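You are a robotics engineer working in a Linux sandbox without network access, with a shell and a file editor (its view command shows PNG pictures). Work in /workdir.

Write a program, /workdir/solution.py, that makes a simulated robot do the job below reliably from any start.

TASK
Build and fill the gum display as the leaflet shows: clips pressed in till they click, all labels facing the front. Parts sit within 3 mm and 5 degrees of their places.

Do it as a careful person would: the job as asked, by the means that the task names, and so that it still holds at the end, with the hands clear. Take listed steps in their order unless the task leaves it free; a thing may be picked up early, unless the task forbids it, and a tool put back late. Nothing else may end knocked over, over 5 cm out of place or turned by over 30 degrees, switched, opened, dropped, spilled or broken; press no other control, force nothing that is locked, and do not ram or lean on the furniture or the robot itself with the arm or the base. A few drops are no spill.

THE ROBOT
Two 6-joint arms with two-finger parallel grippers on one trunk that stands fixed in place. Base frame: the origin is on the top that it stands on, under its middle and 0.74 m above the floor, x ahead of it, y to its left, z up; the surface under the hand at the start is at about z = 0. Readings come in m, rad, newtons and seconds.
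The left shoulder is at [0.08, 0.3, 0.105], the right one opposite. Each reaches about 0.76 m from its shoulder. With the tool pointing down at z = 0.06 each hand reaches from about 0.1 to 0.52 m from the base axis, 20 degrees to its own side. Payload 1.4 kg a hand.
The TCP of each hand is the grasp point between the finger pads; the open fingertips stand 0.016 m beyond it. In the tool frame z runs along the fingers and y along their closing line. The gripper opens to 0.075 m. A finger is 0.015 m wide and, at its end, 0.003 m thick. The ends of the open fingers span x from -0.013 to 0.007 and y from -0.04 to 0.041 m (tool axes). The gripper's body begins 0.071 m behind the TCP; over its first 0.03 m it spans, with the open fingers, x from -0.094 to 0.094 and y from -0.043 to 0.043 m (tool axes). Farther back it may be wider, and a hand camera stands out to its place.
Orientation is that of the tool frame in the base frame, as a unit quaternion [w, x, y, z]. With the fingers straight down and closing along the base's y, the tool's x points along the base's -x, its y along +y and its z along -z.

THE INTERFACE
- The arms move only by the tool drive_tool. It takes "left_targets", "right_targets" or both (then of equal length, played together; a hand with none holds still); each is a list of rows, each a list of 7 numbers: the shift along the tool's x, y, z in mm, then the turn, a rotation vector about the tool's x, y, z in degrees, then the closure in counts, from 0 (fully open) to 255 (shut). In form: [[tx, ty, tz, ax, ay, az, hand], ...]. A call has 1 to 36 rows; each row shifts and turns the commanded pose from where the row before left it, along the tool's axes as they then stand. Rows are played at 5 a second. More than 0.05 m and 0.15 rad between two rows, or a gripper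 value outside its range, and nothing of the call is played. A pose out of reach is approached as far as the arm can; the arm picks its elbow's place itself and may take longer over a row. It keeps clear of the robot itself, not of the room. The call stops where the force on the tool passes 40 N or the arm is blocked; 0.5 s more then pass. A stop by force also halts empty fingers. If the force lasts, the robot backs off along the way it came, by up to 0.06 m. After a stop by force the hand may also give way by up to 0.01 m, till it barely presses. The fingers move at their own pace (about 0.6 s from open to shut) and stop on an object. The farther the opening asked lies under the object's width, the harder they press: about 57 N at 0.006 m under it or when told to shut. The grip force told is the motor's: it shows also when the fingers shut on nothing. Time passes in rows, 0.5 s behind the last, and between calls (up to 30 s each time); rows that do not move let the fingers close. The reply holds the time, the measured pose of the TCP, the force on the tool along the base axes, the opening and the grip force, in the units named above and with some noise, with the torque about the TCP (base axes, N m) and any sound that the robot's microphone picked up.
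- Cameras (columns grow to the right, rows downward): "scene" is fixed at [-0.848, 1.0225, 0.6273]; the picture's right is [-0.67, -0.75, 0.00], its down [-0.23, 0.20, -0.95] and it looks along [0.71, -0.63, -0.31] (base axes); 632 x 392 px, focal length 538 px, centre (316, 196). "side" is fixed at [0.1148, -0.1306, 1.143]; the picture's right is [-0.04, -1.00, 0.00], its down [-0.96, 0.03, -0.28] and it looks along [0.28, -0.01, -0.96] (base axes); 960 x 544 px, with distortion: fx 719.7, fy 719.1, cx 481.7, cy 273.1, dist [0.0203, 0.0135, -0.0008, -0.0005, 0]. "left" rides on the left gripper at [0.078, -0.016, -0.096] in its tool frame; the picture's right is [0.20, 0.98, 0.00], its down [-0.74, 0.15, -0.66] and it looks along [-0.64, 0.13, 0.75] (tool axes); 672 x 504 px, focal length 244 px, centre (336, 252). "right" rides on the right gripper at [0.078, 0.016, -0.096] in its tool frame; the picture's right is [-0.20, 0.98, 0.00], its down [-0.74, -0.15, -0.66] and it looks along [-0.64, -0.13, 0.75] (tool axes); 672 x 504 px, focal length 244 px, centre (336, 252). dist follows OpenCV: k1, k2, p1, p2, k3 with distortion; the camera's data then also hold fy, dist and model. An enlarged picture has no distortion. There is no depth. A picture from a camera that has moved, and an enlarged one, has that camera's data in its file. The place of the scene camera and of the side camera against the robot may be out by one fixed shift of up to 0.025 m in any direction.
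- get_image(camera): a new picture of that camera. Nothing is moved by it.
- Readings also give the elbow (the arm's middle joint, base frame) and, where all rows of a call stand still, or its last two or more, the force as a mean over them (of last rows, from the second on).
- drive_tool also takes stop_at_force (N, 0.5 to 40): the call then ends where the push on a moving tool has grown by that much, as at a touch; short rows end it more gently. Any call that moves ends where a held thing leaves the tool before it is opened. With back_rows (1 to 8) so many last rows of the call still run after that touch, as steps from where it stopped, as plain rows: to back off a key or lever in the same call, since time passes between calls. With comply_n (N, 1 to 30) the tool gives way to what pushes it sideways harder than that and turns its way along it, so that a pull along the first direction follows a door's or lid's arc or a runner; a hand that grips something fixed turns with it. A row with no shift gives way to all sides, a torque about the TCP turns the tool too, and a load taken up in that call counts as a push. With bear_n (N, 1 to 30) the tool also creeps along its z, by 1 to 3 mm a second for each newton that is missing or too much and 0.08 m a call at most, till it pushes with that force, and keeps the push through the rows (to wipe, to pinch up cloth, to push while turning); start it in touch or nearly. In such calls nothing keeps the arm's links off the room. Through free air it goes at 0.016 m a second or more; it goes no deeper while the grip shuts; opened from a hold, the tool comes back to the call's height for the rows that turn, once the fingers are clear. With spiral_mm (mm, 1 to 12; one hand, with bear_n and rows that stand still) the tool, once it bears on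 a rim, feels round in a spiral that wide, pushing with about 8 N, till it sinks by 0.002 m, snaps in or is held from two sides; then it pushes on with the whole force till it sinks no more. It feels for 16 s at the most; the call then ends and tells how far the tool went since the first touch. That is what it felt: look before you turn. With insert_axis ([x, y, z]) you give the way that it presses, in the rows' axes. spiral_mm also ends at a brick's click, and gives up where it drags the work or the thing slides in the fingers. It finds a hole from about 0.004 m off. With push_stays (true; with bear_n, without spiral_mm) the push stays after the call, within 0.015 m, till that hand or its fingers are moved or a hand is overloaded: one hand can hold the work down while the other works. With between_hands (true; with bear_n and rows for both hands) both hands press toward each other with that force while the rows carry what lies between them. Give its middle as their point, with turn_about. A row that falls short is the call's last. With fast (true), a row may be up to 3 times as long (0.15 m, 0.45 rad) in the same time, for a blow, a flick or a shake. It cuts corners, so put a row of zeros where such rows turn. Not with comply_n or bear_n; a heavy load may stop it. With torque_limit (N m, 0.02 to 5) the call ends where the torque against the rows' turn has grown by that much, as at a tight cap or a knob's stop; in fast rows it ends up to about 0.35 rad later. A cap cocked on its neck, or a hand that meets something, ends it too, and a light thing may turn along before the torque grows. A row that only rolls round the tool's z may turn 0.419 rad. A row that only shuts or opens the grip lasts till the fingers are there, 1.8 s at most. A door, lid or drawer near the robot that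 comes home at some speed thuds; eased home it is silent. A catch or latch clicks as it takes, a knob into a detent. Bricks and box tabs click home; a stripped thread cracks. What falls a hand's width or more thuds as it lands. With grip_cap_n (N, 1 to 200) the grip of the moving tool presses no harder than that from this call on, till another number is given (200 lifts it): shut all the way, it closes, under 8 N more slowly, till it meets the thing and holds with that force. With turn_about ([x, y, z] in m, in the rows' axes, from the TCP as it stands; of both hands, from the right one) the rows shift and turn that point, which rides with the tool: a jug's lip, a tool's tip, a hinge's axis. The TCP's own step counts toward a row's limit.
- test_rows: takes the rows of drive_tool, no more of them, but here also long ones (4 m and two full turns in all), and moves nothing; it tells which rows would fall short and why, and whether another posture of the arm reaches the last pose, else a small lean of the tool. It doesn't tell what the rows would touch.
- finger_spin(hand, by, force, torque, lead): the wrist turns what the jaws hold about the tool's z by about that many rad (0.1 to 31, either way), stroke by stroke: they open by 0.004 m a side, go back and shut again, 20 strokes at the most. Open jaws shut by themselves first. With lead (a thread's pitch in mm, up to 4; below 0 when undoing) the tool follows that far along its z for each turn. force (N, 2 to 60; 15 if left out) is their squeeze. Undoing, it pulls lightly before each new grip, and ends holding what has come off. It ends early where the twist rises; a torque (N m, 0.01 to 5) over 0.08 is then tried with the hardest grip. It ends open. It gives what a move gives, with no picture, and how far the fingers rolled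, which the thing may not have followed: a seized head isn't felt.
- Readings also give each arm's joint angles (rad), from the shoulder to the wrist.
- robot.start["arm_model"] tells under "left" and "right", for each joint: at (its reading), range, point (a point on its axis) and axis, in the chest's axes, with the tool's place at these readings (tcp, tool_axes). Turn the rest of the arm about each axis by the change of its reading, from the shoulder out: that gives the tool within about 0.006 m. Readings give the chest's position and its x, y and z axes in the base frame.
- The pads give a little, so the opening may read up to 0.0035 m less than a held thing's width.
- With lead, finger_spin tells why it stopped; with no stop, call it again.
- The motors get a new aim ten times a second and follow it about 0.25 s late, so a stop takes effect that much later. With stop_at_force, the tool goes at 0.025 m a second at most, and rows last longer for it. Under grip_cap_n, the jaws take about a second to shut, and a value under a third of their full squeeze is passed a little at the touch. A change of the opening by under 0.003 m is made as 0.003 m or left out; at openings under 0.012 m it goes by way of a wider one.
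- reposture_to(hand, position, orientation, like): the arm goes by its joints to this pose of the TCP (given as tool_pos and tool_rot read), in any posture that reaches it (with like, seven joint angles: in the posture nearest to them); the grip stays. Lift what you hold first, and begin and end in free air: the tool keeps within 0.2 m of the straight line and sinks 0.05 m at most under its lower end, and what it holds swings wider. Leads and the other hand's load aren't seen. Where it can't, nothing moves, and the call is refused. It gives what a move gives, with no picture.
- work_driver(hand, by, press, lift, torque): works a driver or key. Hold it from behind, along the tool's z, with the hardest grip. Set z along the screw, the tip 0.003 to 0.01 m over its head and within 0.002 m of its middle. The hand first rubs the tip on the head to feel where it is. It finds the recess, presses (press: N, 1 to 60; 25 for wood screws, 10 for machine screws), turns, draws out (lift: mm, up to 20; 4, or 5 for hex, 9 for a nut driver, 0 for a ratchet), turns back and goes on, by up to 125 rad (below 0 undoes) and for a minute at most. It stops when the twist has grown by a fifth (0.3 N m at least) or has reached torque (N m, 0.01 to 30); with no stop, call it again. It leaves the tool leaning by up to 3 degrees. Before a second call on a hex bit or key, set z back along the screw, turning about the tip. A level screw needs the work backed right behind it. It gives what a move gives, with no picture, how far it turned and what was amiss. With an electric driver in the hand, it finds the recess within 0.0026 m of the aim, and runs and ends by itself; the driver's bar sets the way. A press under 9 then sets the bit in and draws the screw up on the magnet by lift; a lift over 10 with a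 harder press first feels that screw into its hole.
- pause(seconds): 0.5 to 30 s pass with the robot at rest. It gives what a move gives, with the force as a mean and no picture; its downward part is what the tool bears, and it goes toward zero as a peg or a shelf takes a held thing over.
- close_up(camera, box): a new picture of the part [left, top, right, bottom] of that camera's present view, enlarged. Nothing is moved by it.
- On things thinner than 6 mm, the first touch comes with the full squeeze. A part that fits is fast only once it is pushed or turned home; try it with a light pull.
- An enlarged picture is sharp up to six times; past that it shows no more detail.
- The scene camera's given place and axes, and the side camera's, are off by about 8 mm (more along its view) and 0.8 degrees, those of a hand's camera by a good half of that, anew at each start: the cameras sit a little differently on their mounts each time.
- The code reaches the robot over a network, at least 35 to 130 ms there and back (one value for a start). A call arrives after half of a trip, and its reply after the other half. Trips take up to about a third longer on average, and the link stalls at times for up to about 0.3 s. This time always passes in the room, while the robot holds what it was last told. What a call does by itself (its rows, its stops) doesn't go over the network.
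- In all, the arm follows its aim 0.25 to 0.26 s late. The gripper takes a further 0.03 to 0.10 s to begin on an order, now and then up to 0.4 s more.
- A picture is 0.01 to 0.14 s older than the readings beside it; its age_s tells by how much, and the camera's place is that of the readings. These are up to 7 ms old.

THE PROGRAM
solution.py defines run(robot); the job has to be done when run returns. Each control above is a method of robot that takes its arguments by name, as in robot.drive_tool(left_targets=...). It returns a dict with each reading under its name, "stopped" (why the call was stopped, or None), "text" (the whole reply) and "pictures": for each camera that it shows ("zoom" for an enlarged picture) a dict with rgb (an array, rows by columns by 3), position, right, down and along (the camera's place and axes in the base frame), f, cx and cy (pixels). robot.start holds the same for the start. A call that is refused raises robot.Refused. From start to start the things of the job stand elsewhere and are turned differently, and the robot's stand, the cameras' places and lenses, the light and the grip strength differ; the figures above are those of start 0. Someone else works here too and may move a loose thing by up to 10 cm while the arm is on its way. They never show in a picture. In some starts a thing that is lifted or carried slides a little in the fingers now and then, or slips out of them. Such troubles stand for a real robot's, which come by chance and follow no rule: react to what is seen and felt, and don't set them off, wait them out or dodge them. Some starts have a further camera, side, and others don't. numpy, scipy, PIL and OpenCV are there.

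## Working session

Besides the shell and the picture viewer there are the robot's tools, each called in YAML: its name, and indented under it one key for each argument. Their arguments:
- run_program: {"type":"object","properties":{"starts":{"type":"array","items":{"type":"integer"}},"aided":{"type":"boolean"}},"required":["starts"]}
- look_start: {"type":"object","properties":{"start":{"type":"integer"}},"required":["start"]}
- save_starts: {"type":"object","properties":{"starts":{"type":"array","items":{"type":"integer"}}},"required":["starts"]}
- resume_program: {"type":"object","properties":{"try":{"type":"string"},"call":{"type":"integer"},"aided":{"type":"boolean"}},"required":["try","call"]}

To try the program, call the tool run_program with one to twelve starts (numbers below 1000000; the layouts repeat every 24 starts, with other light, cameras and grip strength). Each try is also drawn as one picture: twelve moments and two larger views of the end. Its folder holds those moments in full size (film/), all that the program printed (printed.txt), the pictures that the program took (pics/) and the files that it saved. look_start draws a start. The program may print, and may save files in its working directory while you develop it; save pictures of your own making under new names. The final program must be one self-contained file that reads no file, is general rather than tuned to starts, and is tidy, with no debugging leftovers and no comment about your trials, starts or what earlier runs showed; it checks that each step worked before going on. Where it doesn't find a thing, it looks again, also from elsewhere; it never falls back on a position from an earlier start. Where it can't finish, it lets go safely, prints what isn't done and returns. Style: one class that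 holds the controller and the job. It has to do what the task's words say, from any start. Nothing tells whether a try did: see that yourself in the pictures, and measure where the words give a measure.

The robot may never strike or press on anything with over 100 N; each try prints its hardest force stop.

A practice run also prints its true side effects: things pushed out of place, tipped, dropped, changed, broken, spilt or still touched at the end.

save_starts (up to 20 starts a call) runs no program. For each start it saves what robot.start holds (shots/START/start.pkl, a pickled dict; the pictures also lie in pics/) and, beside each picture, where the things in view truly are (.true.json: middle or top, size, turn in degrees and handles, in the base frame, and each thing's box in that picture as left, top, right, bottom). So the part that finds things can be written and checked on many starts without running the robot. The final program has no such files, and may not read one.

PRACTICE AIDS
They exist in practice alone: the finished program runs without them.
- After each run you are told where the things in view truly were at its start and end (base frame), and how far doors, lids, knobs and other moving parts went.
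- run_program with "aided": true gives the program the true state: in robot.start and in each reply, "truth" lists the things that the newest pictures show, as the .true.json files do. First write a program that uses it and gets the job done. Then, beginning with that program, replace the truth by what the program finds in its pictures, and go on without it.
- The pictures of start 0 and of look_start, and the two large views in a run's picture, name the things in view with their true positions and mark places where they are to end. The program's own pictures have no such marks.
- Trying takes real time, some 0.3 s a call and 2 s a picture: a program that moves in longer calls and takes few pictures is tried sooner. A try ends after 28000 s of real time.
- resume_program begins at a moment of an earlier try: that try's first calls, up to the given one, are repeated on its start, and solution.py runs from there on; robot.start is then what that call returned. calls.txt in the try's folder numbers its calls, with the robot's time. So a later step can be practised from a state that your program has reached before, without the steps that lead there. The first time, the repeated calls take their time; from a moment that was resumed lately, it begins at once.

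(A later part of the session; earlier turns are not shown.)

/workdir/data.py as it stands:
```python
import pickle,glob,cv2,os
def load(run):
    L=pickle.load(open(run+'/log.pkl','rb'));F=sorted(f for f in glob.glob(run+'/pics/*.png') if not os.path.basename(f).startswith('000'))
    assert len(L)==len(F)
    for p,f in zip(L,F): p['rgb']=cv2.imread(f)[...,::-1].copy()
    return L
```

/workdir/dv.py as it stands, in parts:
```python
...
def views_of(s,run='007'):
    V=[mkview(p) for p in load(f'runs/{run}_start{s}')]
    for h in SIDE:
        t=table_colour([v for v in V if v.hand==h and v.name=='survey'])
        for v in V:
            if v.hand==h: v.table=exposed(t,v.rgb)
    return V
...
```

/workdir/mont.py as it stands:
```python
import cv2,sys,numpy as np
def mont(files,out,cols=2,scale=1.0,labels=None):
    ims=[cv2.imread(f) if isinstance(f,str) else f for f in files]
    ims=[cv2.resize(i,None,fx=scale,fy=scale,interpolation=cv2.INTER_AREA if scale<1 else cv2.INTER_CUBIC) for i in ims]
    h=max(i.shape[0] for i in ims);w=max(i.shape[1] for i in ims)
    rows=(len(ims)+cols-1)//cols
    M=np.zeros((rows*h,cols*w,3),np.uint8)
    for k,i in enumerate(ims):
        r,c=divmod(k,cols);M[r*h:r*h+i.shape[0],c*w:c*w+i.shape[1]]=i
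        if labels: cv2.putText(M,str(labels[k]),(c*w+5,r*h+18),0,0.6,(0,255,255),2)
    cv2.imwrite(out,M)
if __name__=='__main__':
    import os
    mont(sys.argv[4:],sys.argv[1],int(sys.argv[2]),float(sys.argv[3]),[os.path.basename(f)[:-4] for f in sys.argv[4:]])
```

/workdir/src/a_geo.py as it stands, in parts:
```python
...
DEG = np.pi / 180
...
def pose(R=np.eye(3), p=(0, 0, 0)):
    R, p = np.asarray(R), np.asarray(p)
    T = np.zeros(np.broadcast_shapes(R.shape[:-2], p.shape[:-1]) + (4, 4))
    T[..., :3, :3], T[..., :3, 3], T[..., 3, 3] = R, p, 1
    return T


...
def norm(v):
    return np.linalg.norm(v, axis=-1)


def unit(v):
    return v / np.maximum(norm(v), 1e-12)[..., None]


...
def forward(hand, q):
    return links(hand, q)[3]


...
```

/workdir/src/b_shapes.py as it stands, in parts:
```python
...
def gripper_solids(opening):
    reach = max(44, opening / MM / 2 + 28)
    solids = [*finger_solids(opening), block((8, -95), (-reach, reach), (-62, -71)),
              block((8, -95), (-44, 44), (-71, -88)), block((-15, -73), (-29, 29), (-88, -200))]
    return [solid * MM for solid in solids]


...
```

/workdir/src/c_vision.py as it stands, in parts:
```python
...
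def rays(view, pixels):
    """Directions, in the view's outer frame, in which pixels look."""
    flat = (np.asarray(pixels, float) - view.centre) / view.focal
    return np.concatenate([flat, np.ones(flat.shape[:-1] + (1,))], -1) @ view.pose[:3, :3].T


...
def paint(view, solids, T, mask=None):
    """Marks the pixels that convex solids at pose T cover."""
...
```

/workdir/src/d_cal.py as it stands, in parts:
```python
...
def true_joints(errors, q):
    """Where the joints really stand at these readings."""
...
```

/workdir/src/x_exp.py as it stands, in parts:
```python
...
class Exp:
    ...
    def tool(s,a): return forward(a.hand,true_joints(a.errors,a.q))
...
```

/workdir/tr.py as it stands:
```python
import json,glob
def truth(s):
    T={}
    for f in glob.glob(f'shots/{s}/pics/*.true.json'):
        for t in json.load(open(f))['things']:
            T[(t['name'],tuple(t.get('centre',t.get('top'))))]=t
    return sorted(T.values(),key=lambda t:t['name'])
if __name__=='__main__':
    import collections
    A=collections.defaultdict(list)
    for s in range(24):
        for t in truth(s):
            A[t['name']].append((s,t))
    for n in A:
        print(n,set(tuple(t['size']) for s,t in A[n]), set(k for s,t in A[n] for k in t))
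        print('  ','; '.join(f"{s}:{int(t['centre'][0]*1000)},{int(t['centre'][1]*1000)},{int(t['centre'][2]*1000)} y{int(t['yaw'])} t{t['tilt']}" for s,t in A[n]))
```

View /workdir/v/a.png

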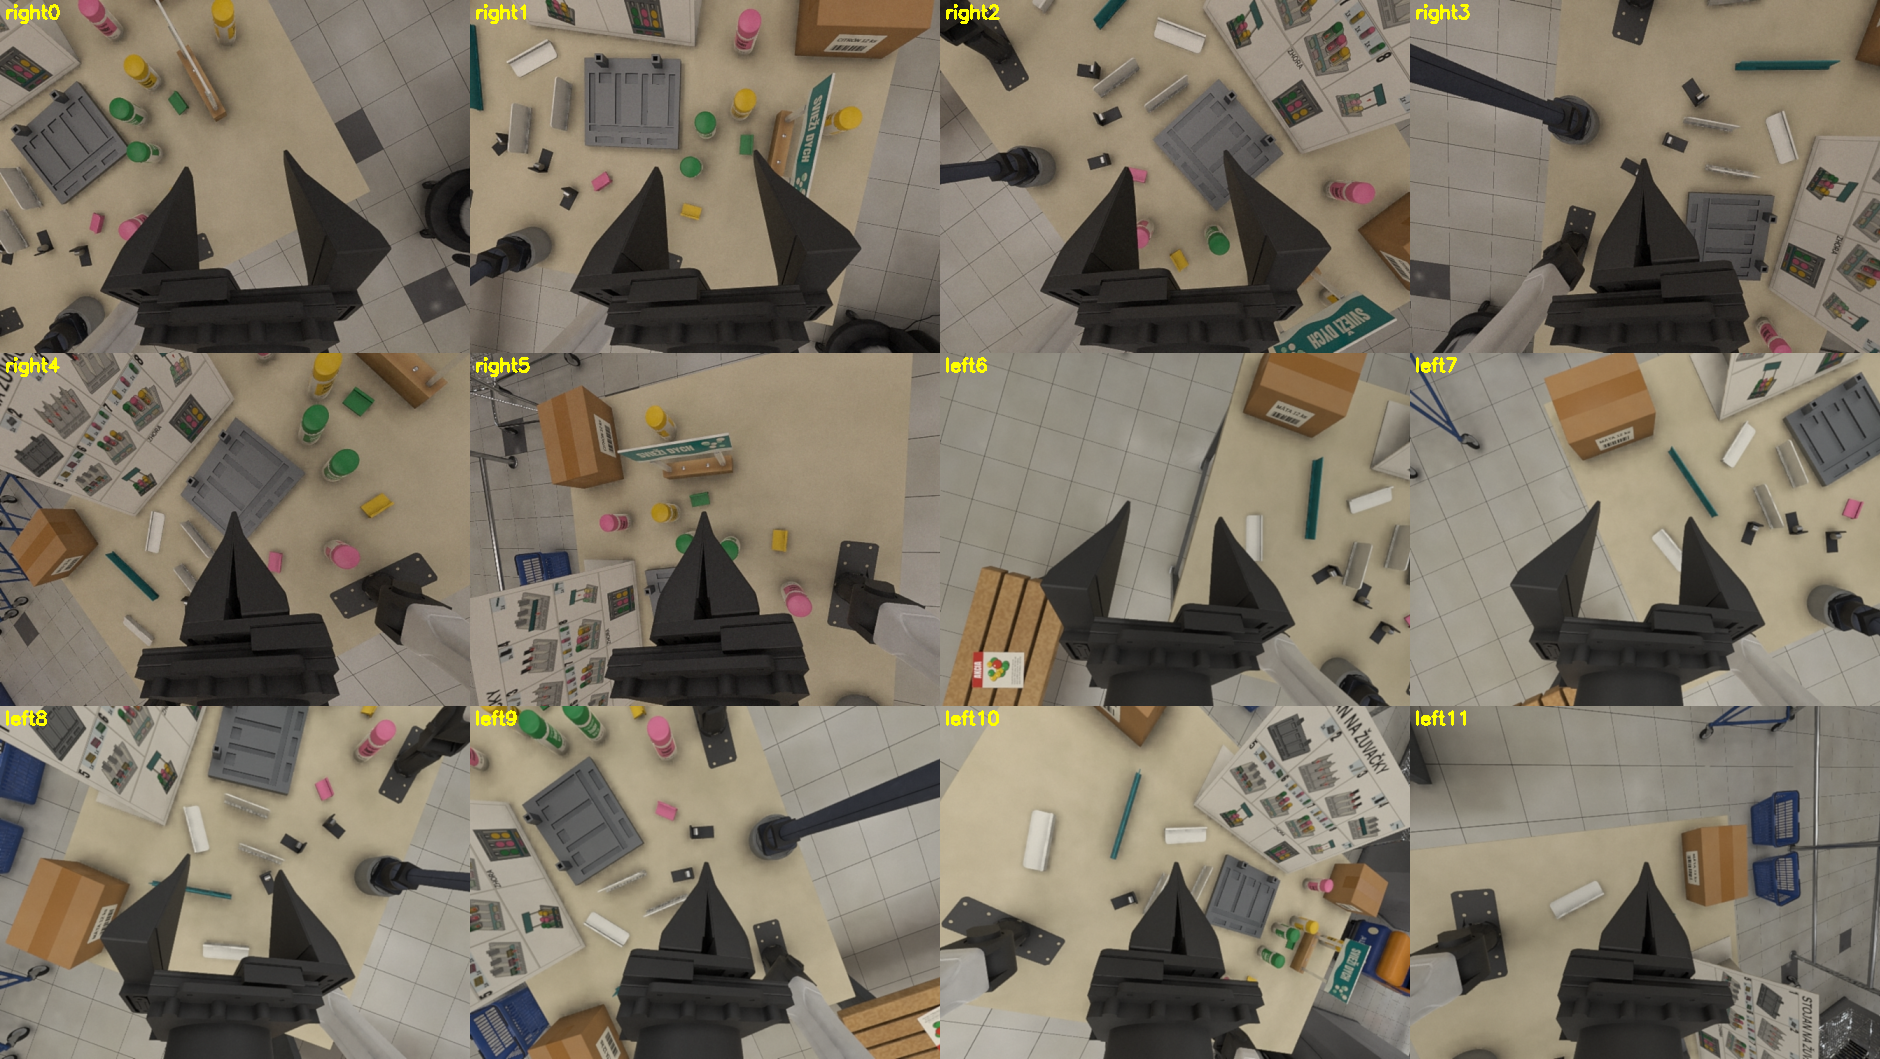

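```bash
cd /workdir && python - <<'E'
from tr import truth
import collections
A=collections.defaultdict(list)
for s in range(24):
    for t in truth(s): A[t['name']].append((s,t))
for n in A: print(n,len(A[n]),set(tuple(t['size']) for s,t in A[n]))
import pickle
from dv import *
a=pickle.load(open('arms.pkl','rb'));print(type(a),a[0])
E
cat > /tmp/a.py <<'E'
from mont import mont
mont([f'shots/{s}/pics/000_scene.png' for s in range(12)],'v/a.png',3,1.0,labels=list(range(12)))
E
python /tmp/a.py
```

```text
display base 24 {(0.236, 0.212, 0.038)}
front rail 24 {(0.212, 0.014, 0.026)}
header sign 24 {(0.19, 0.01, 0.17)}
lane divider 96 {(0.014, 0.12, 0.04)}
lemon gum pot 48 {(0.046, 0.046, 0.076)}
mint gum pot 48 {(0.046, 0.046, 0.076)}
mint price ticket 24 {(0.048, 0.014, 0.031)}
pusher 48 {(0.03, 0.024, 0.058)}
strawberry gum pot 48 {(0.046, 0.046, 0.076)}
<class 'dict'> ({'left': namespace(hand='left', errors=array([ 0.01, -0.11, -0.49,  0.3 ,  0.43, -1.02, -0.02, -0.01,  0.05, -0.05, -0.01, -0.02,  0.02, -0.04, -0.12, -0.03, -0.04, -0.09,  0.09,  0.07]), fingers=namespace(pose=array([[ 1.  , -0.  ,  0.  , -0.01],
       [ 0.  ,  1.  , -0.  ,  0.  ],
       [-0.  ,  0.  ,  1.  ,  0.01],
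       [ 0.  ,  0.  ,  0.  ,  1.  ]]), root=array([[ 0.,  0.,  0.,  0.,  0.,  0.],
       [ 0.,  0.,  0.,  0.,  0.,  0.],
       [-0., -0.,  0.,  0.,  0.,  0.],
       [ 0.,  0., -0.,  0.,  0.,  0.],
       [ 0., -0., -0., -0.,  0.,  0.],
       [ 0.,  0., -0.,  0., -0.,  0.]])), mount=array([[ 0.21, -0.74, -0.64,  0.08],
       [ 0.98,  0.15,  0.14, -0.02],
       [-0.  , -0.66,  0.75, -0.1 ],
       [ 0.  ,  0.  ,  0.  ,  1.  ]])), 'right': namespace(hand='right', errors=array([-0.62,  0.32, -0.58,  1.63,  0.23,  1.31,  0.01, -0.02,  0.16,  0.24,  0.02, -0.03,  0.12,  0.5 ,  0.06,  0.01,  0.15,  0.  ,  0.41, -0.08]), fingers=namespace(pose=array([[ 1.  , -0.  ,  0.01, -0.  ],
       [ 0.  ,  1.  , -0.  , -0.  ],
       [-0.01,  0.  ,  1.  , -0.  ],
       [ 0.  ,  0.  ,  0.  ,  1.  ]]), root=array([[ 0.,  0.,  0.,  0.,  0.,  0.],
       [-0.,  0.,  0.,  0.,  0.,  0.],
       [-0.,  0.,  0.,  0.,  0.,  0.],
       [-0.,  0.,  0.,  0.,  0.,  0.],
       [ 0.,  0., -0.,  0.,  0.,  0.],
       [-0.,  0.,  0.,  0.,  0.,  0.]])), mount=array([[-0.2 , -0.73, -0.65,  0.08],
       [ 0.98, -0.15, -0.13,  0.02],
       [-0.01, -0.66,  0.75, -0.09],
       [ 0.  ,  0.  ,  0.  ,  1.  ]]))}, array([[ 0.23,  0.97,  0.  ,  0.43],
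       [-0.97,  0.23,  0.  , -0.18],
       [ 0.  ,  0.  ,  1.  ,  0.  ],
       [ 0.  ,  0.  ,  0.  ,  1.  ]]))
```

View /workdir/v/a.png

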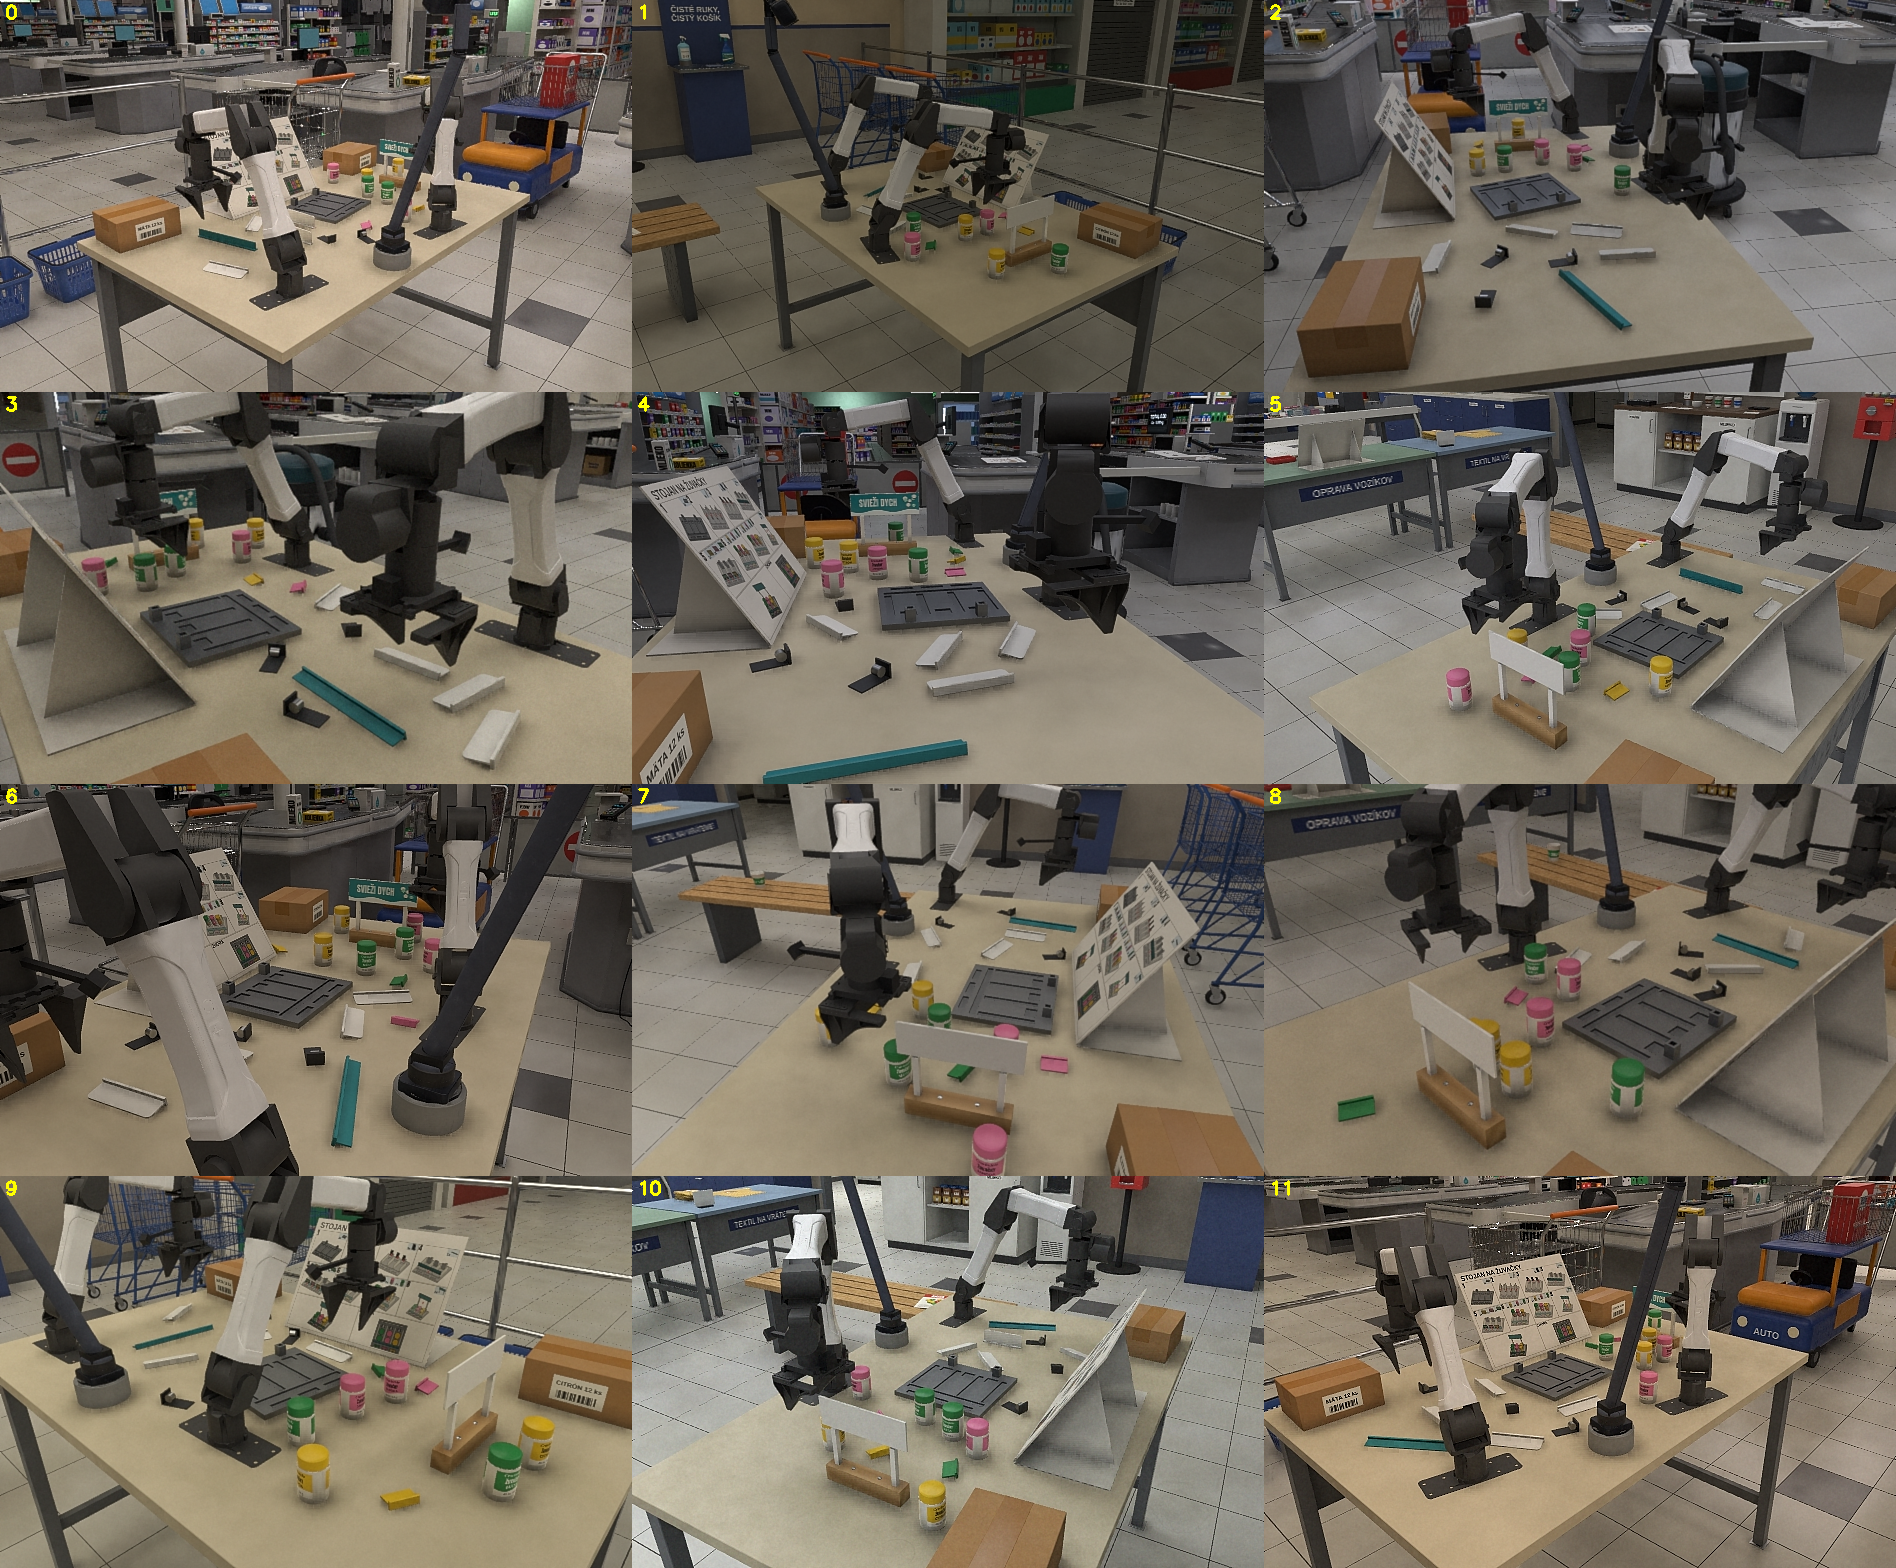

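```bash
cd /workdir && cat >> dv.py <<'E'
def cal_views(s,only='survey'):
    arms,B=pickle.load(open('arms.pkl','rb'))[s]
    V=[v for v in views_of(s) if only is None or v.name==only]
    for v in V:
        a=arms[v.hand];v.tool=forward(v.hand,true_joints(a.errors,v.q));v.pose=v.tool@a.mount
        v.covered=cv2.dilate(paint(v,gripper_solids(v.opening),v.tool),np.ones((int(v.focal/35),)*2,np.uint8))
    return V,B
def tri(obs):
    A=np.zeros((3,3));b=np.zeros(3)
    for v,u in obs:
        d=unit(rays(v,u));P=np.eye(3)-np.outer(d,d);A+=P;b+=P@v.pose[:3,3]
    return np.linalg.solve(A,b)
def bgr(v): return v.rgb.astype(np.uint8)[...,::-1].copy()
E
cat > /tmp/a.py <<'E'
from dv import *
V,B=cal_views(2)
mont([bgr(V[i]) for i in (2,3,4,8,9,10)],'v/a.png',3,1.0,labels=(2,3,4,8,9,10))
E
python /tmp/a.py
```

```text
(no output)
```

View /workdir/v/a.png

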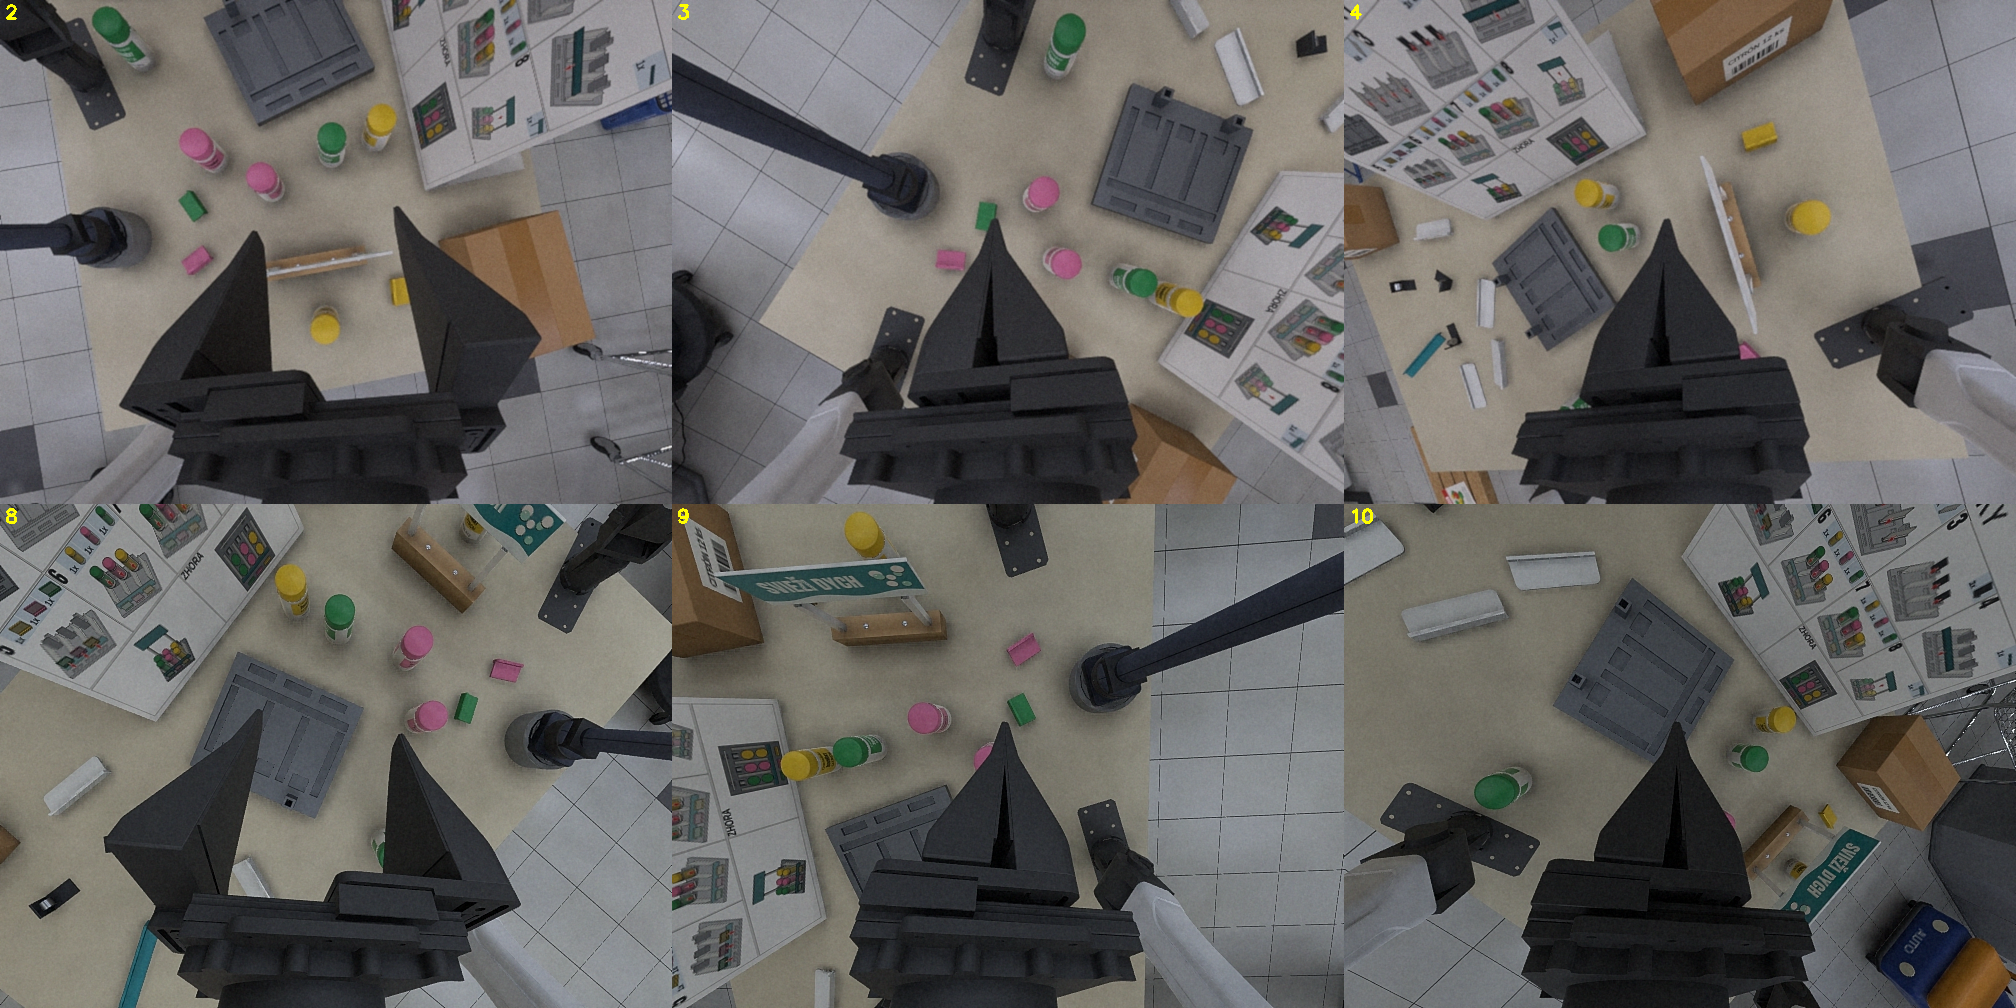

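```bash
cd /workdir && cat > /tmp/a.py <<'E'
from dv import *
np.set_printoptions(precision=4)
V,B=cal_views(2)
R=tri([(V[2],(426,189)),(V[3],(487,362)),(V[4],(300,133)),(V[8],(302,23)),(V[10],(474,229))])
L=tri([(V[3],(608,172)),(V[4],(140,218)),(V[8],(156,216)),(V[9],(154,415)),(V[10],(338,52))])
print(R,L,norm(R-L))
x=unit(R-L)
for i,u in ((2,(672,91)),(10,(672,169)),(4,(217,0)),(3,(672,491))):
    d=rays(V[i],u);e=V[i].pose[:3,3];p=e+d*((R-e)@x)/(d@x);print(p-R,np.arctan2((p-R)[2],norm((p-R)[:2]))/DEG)
# scene camera for the top corner
import json
c=json.load(open('shots/2/pics/000_scene.json'));print(c)
E
python /tmp/a.py; python - <<'E'
from mont import mont
import os
F=[s for s in range(40) if os.path.exists(f'shots/{s}/pics/000_side.png')];print(F)
mont([f'shots/{s}/pics/000_side.png' for s in F[:12]],'v/a.png',3,.62,labels=F)
E
```

```text
[ 0.533  -0.1418  0.0109] [0.6176 0.2683 0.0025] 0.41878229167991515
[ 0.1438 -0.0253  0.2125] 55.502124459725025
[ 0.1194 -0.02    0.2246] 61.67059265513105
[ 0.12   -0.0219  0.1374] 48.41401581694516
[ 0.0663 -0.0094  0.2077] 72.12673302842103
{'position': [0.8391, 1.4556, 0.6015], 'right': [-0.9086, 0.4176, 0.0], 'down': [0.1693, 0.3684, -0.9141], 'along': [-0.3818, -0.8306, -0.4055], 'f': 538.5, 'cx': 316.0, 'cy': 196.0, 'age_s': 0.088}
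[0, 1, 2, 3, 4, 5, 6, 7, 8, 9, 10, 11, 12, 13, 14, 15, 16, 17, 18, 19, 20, 21, 22, 23, 24, 25, 26, 27, 28, 29, 30, 31, 32, 33, 34, 35, 36, 37, 38, 39]
```

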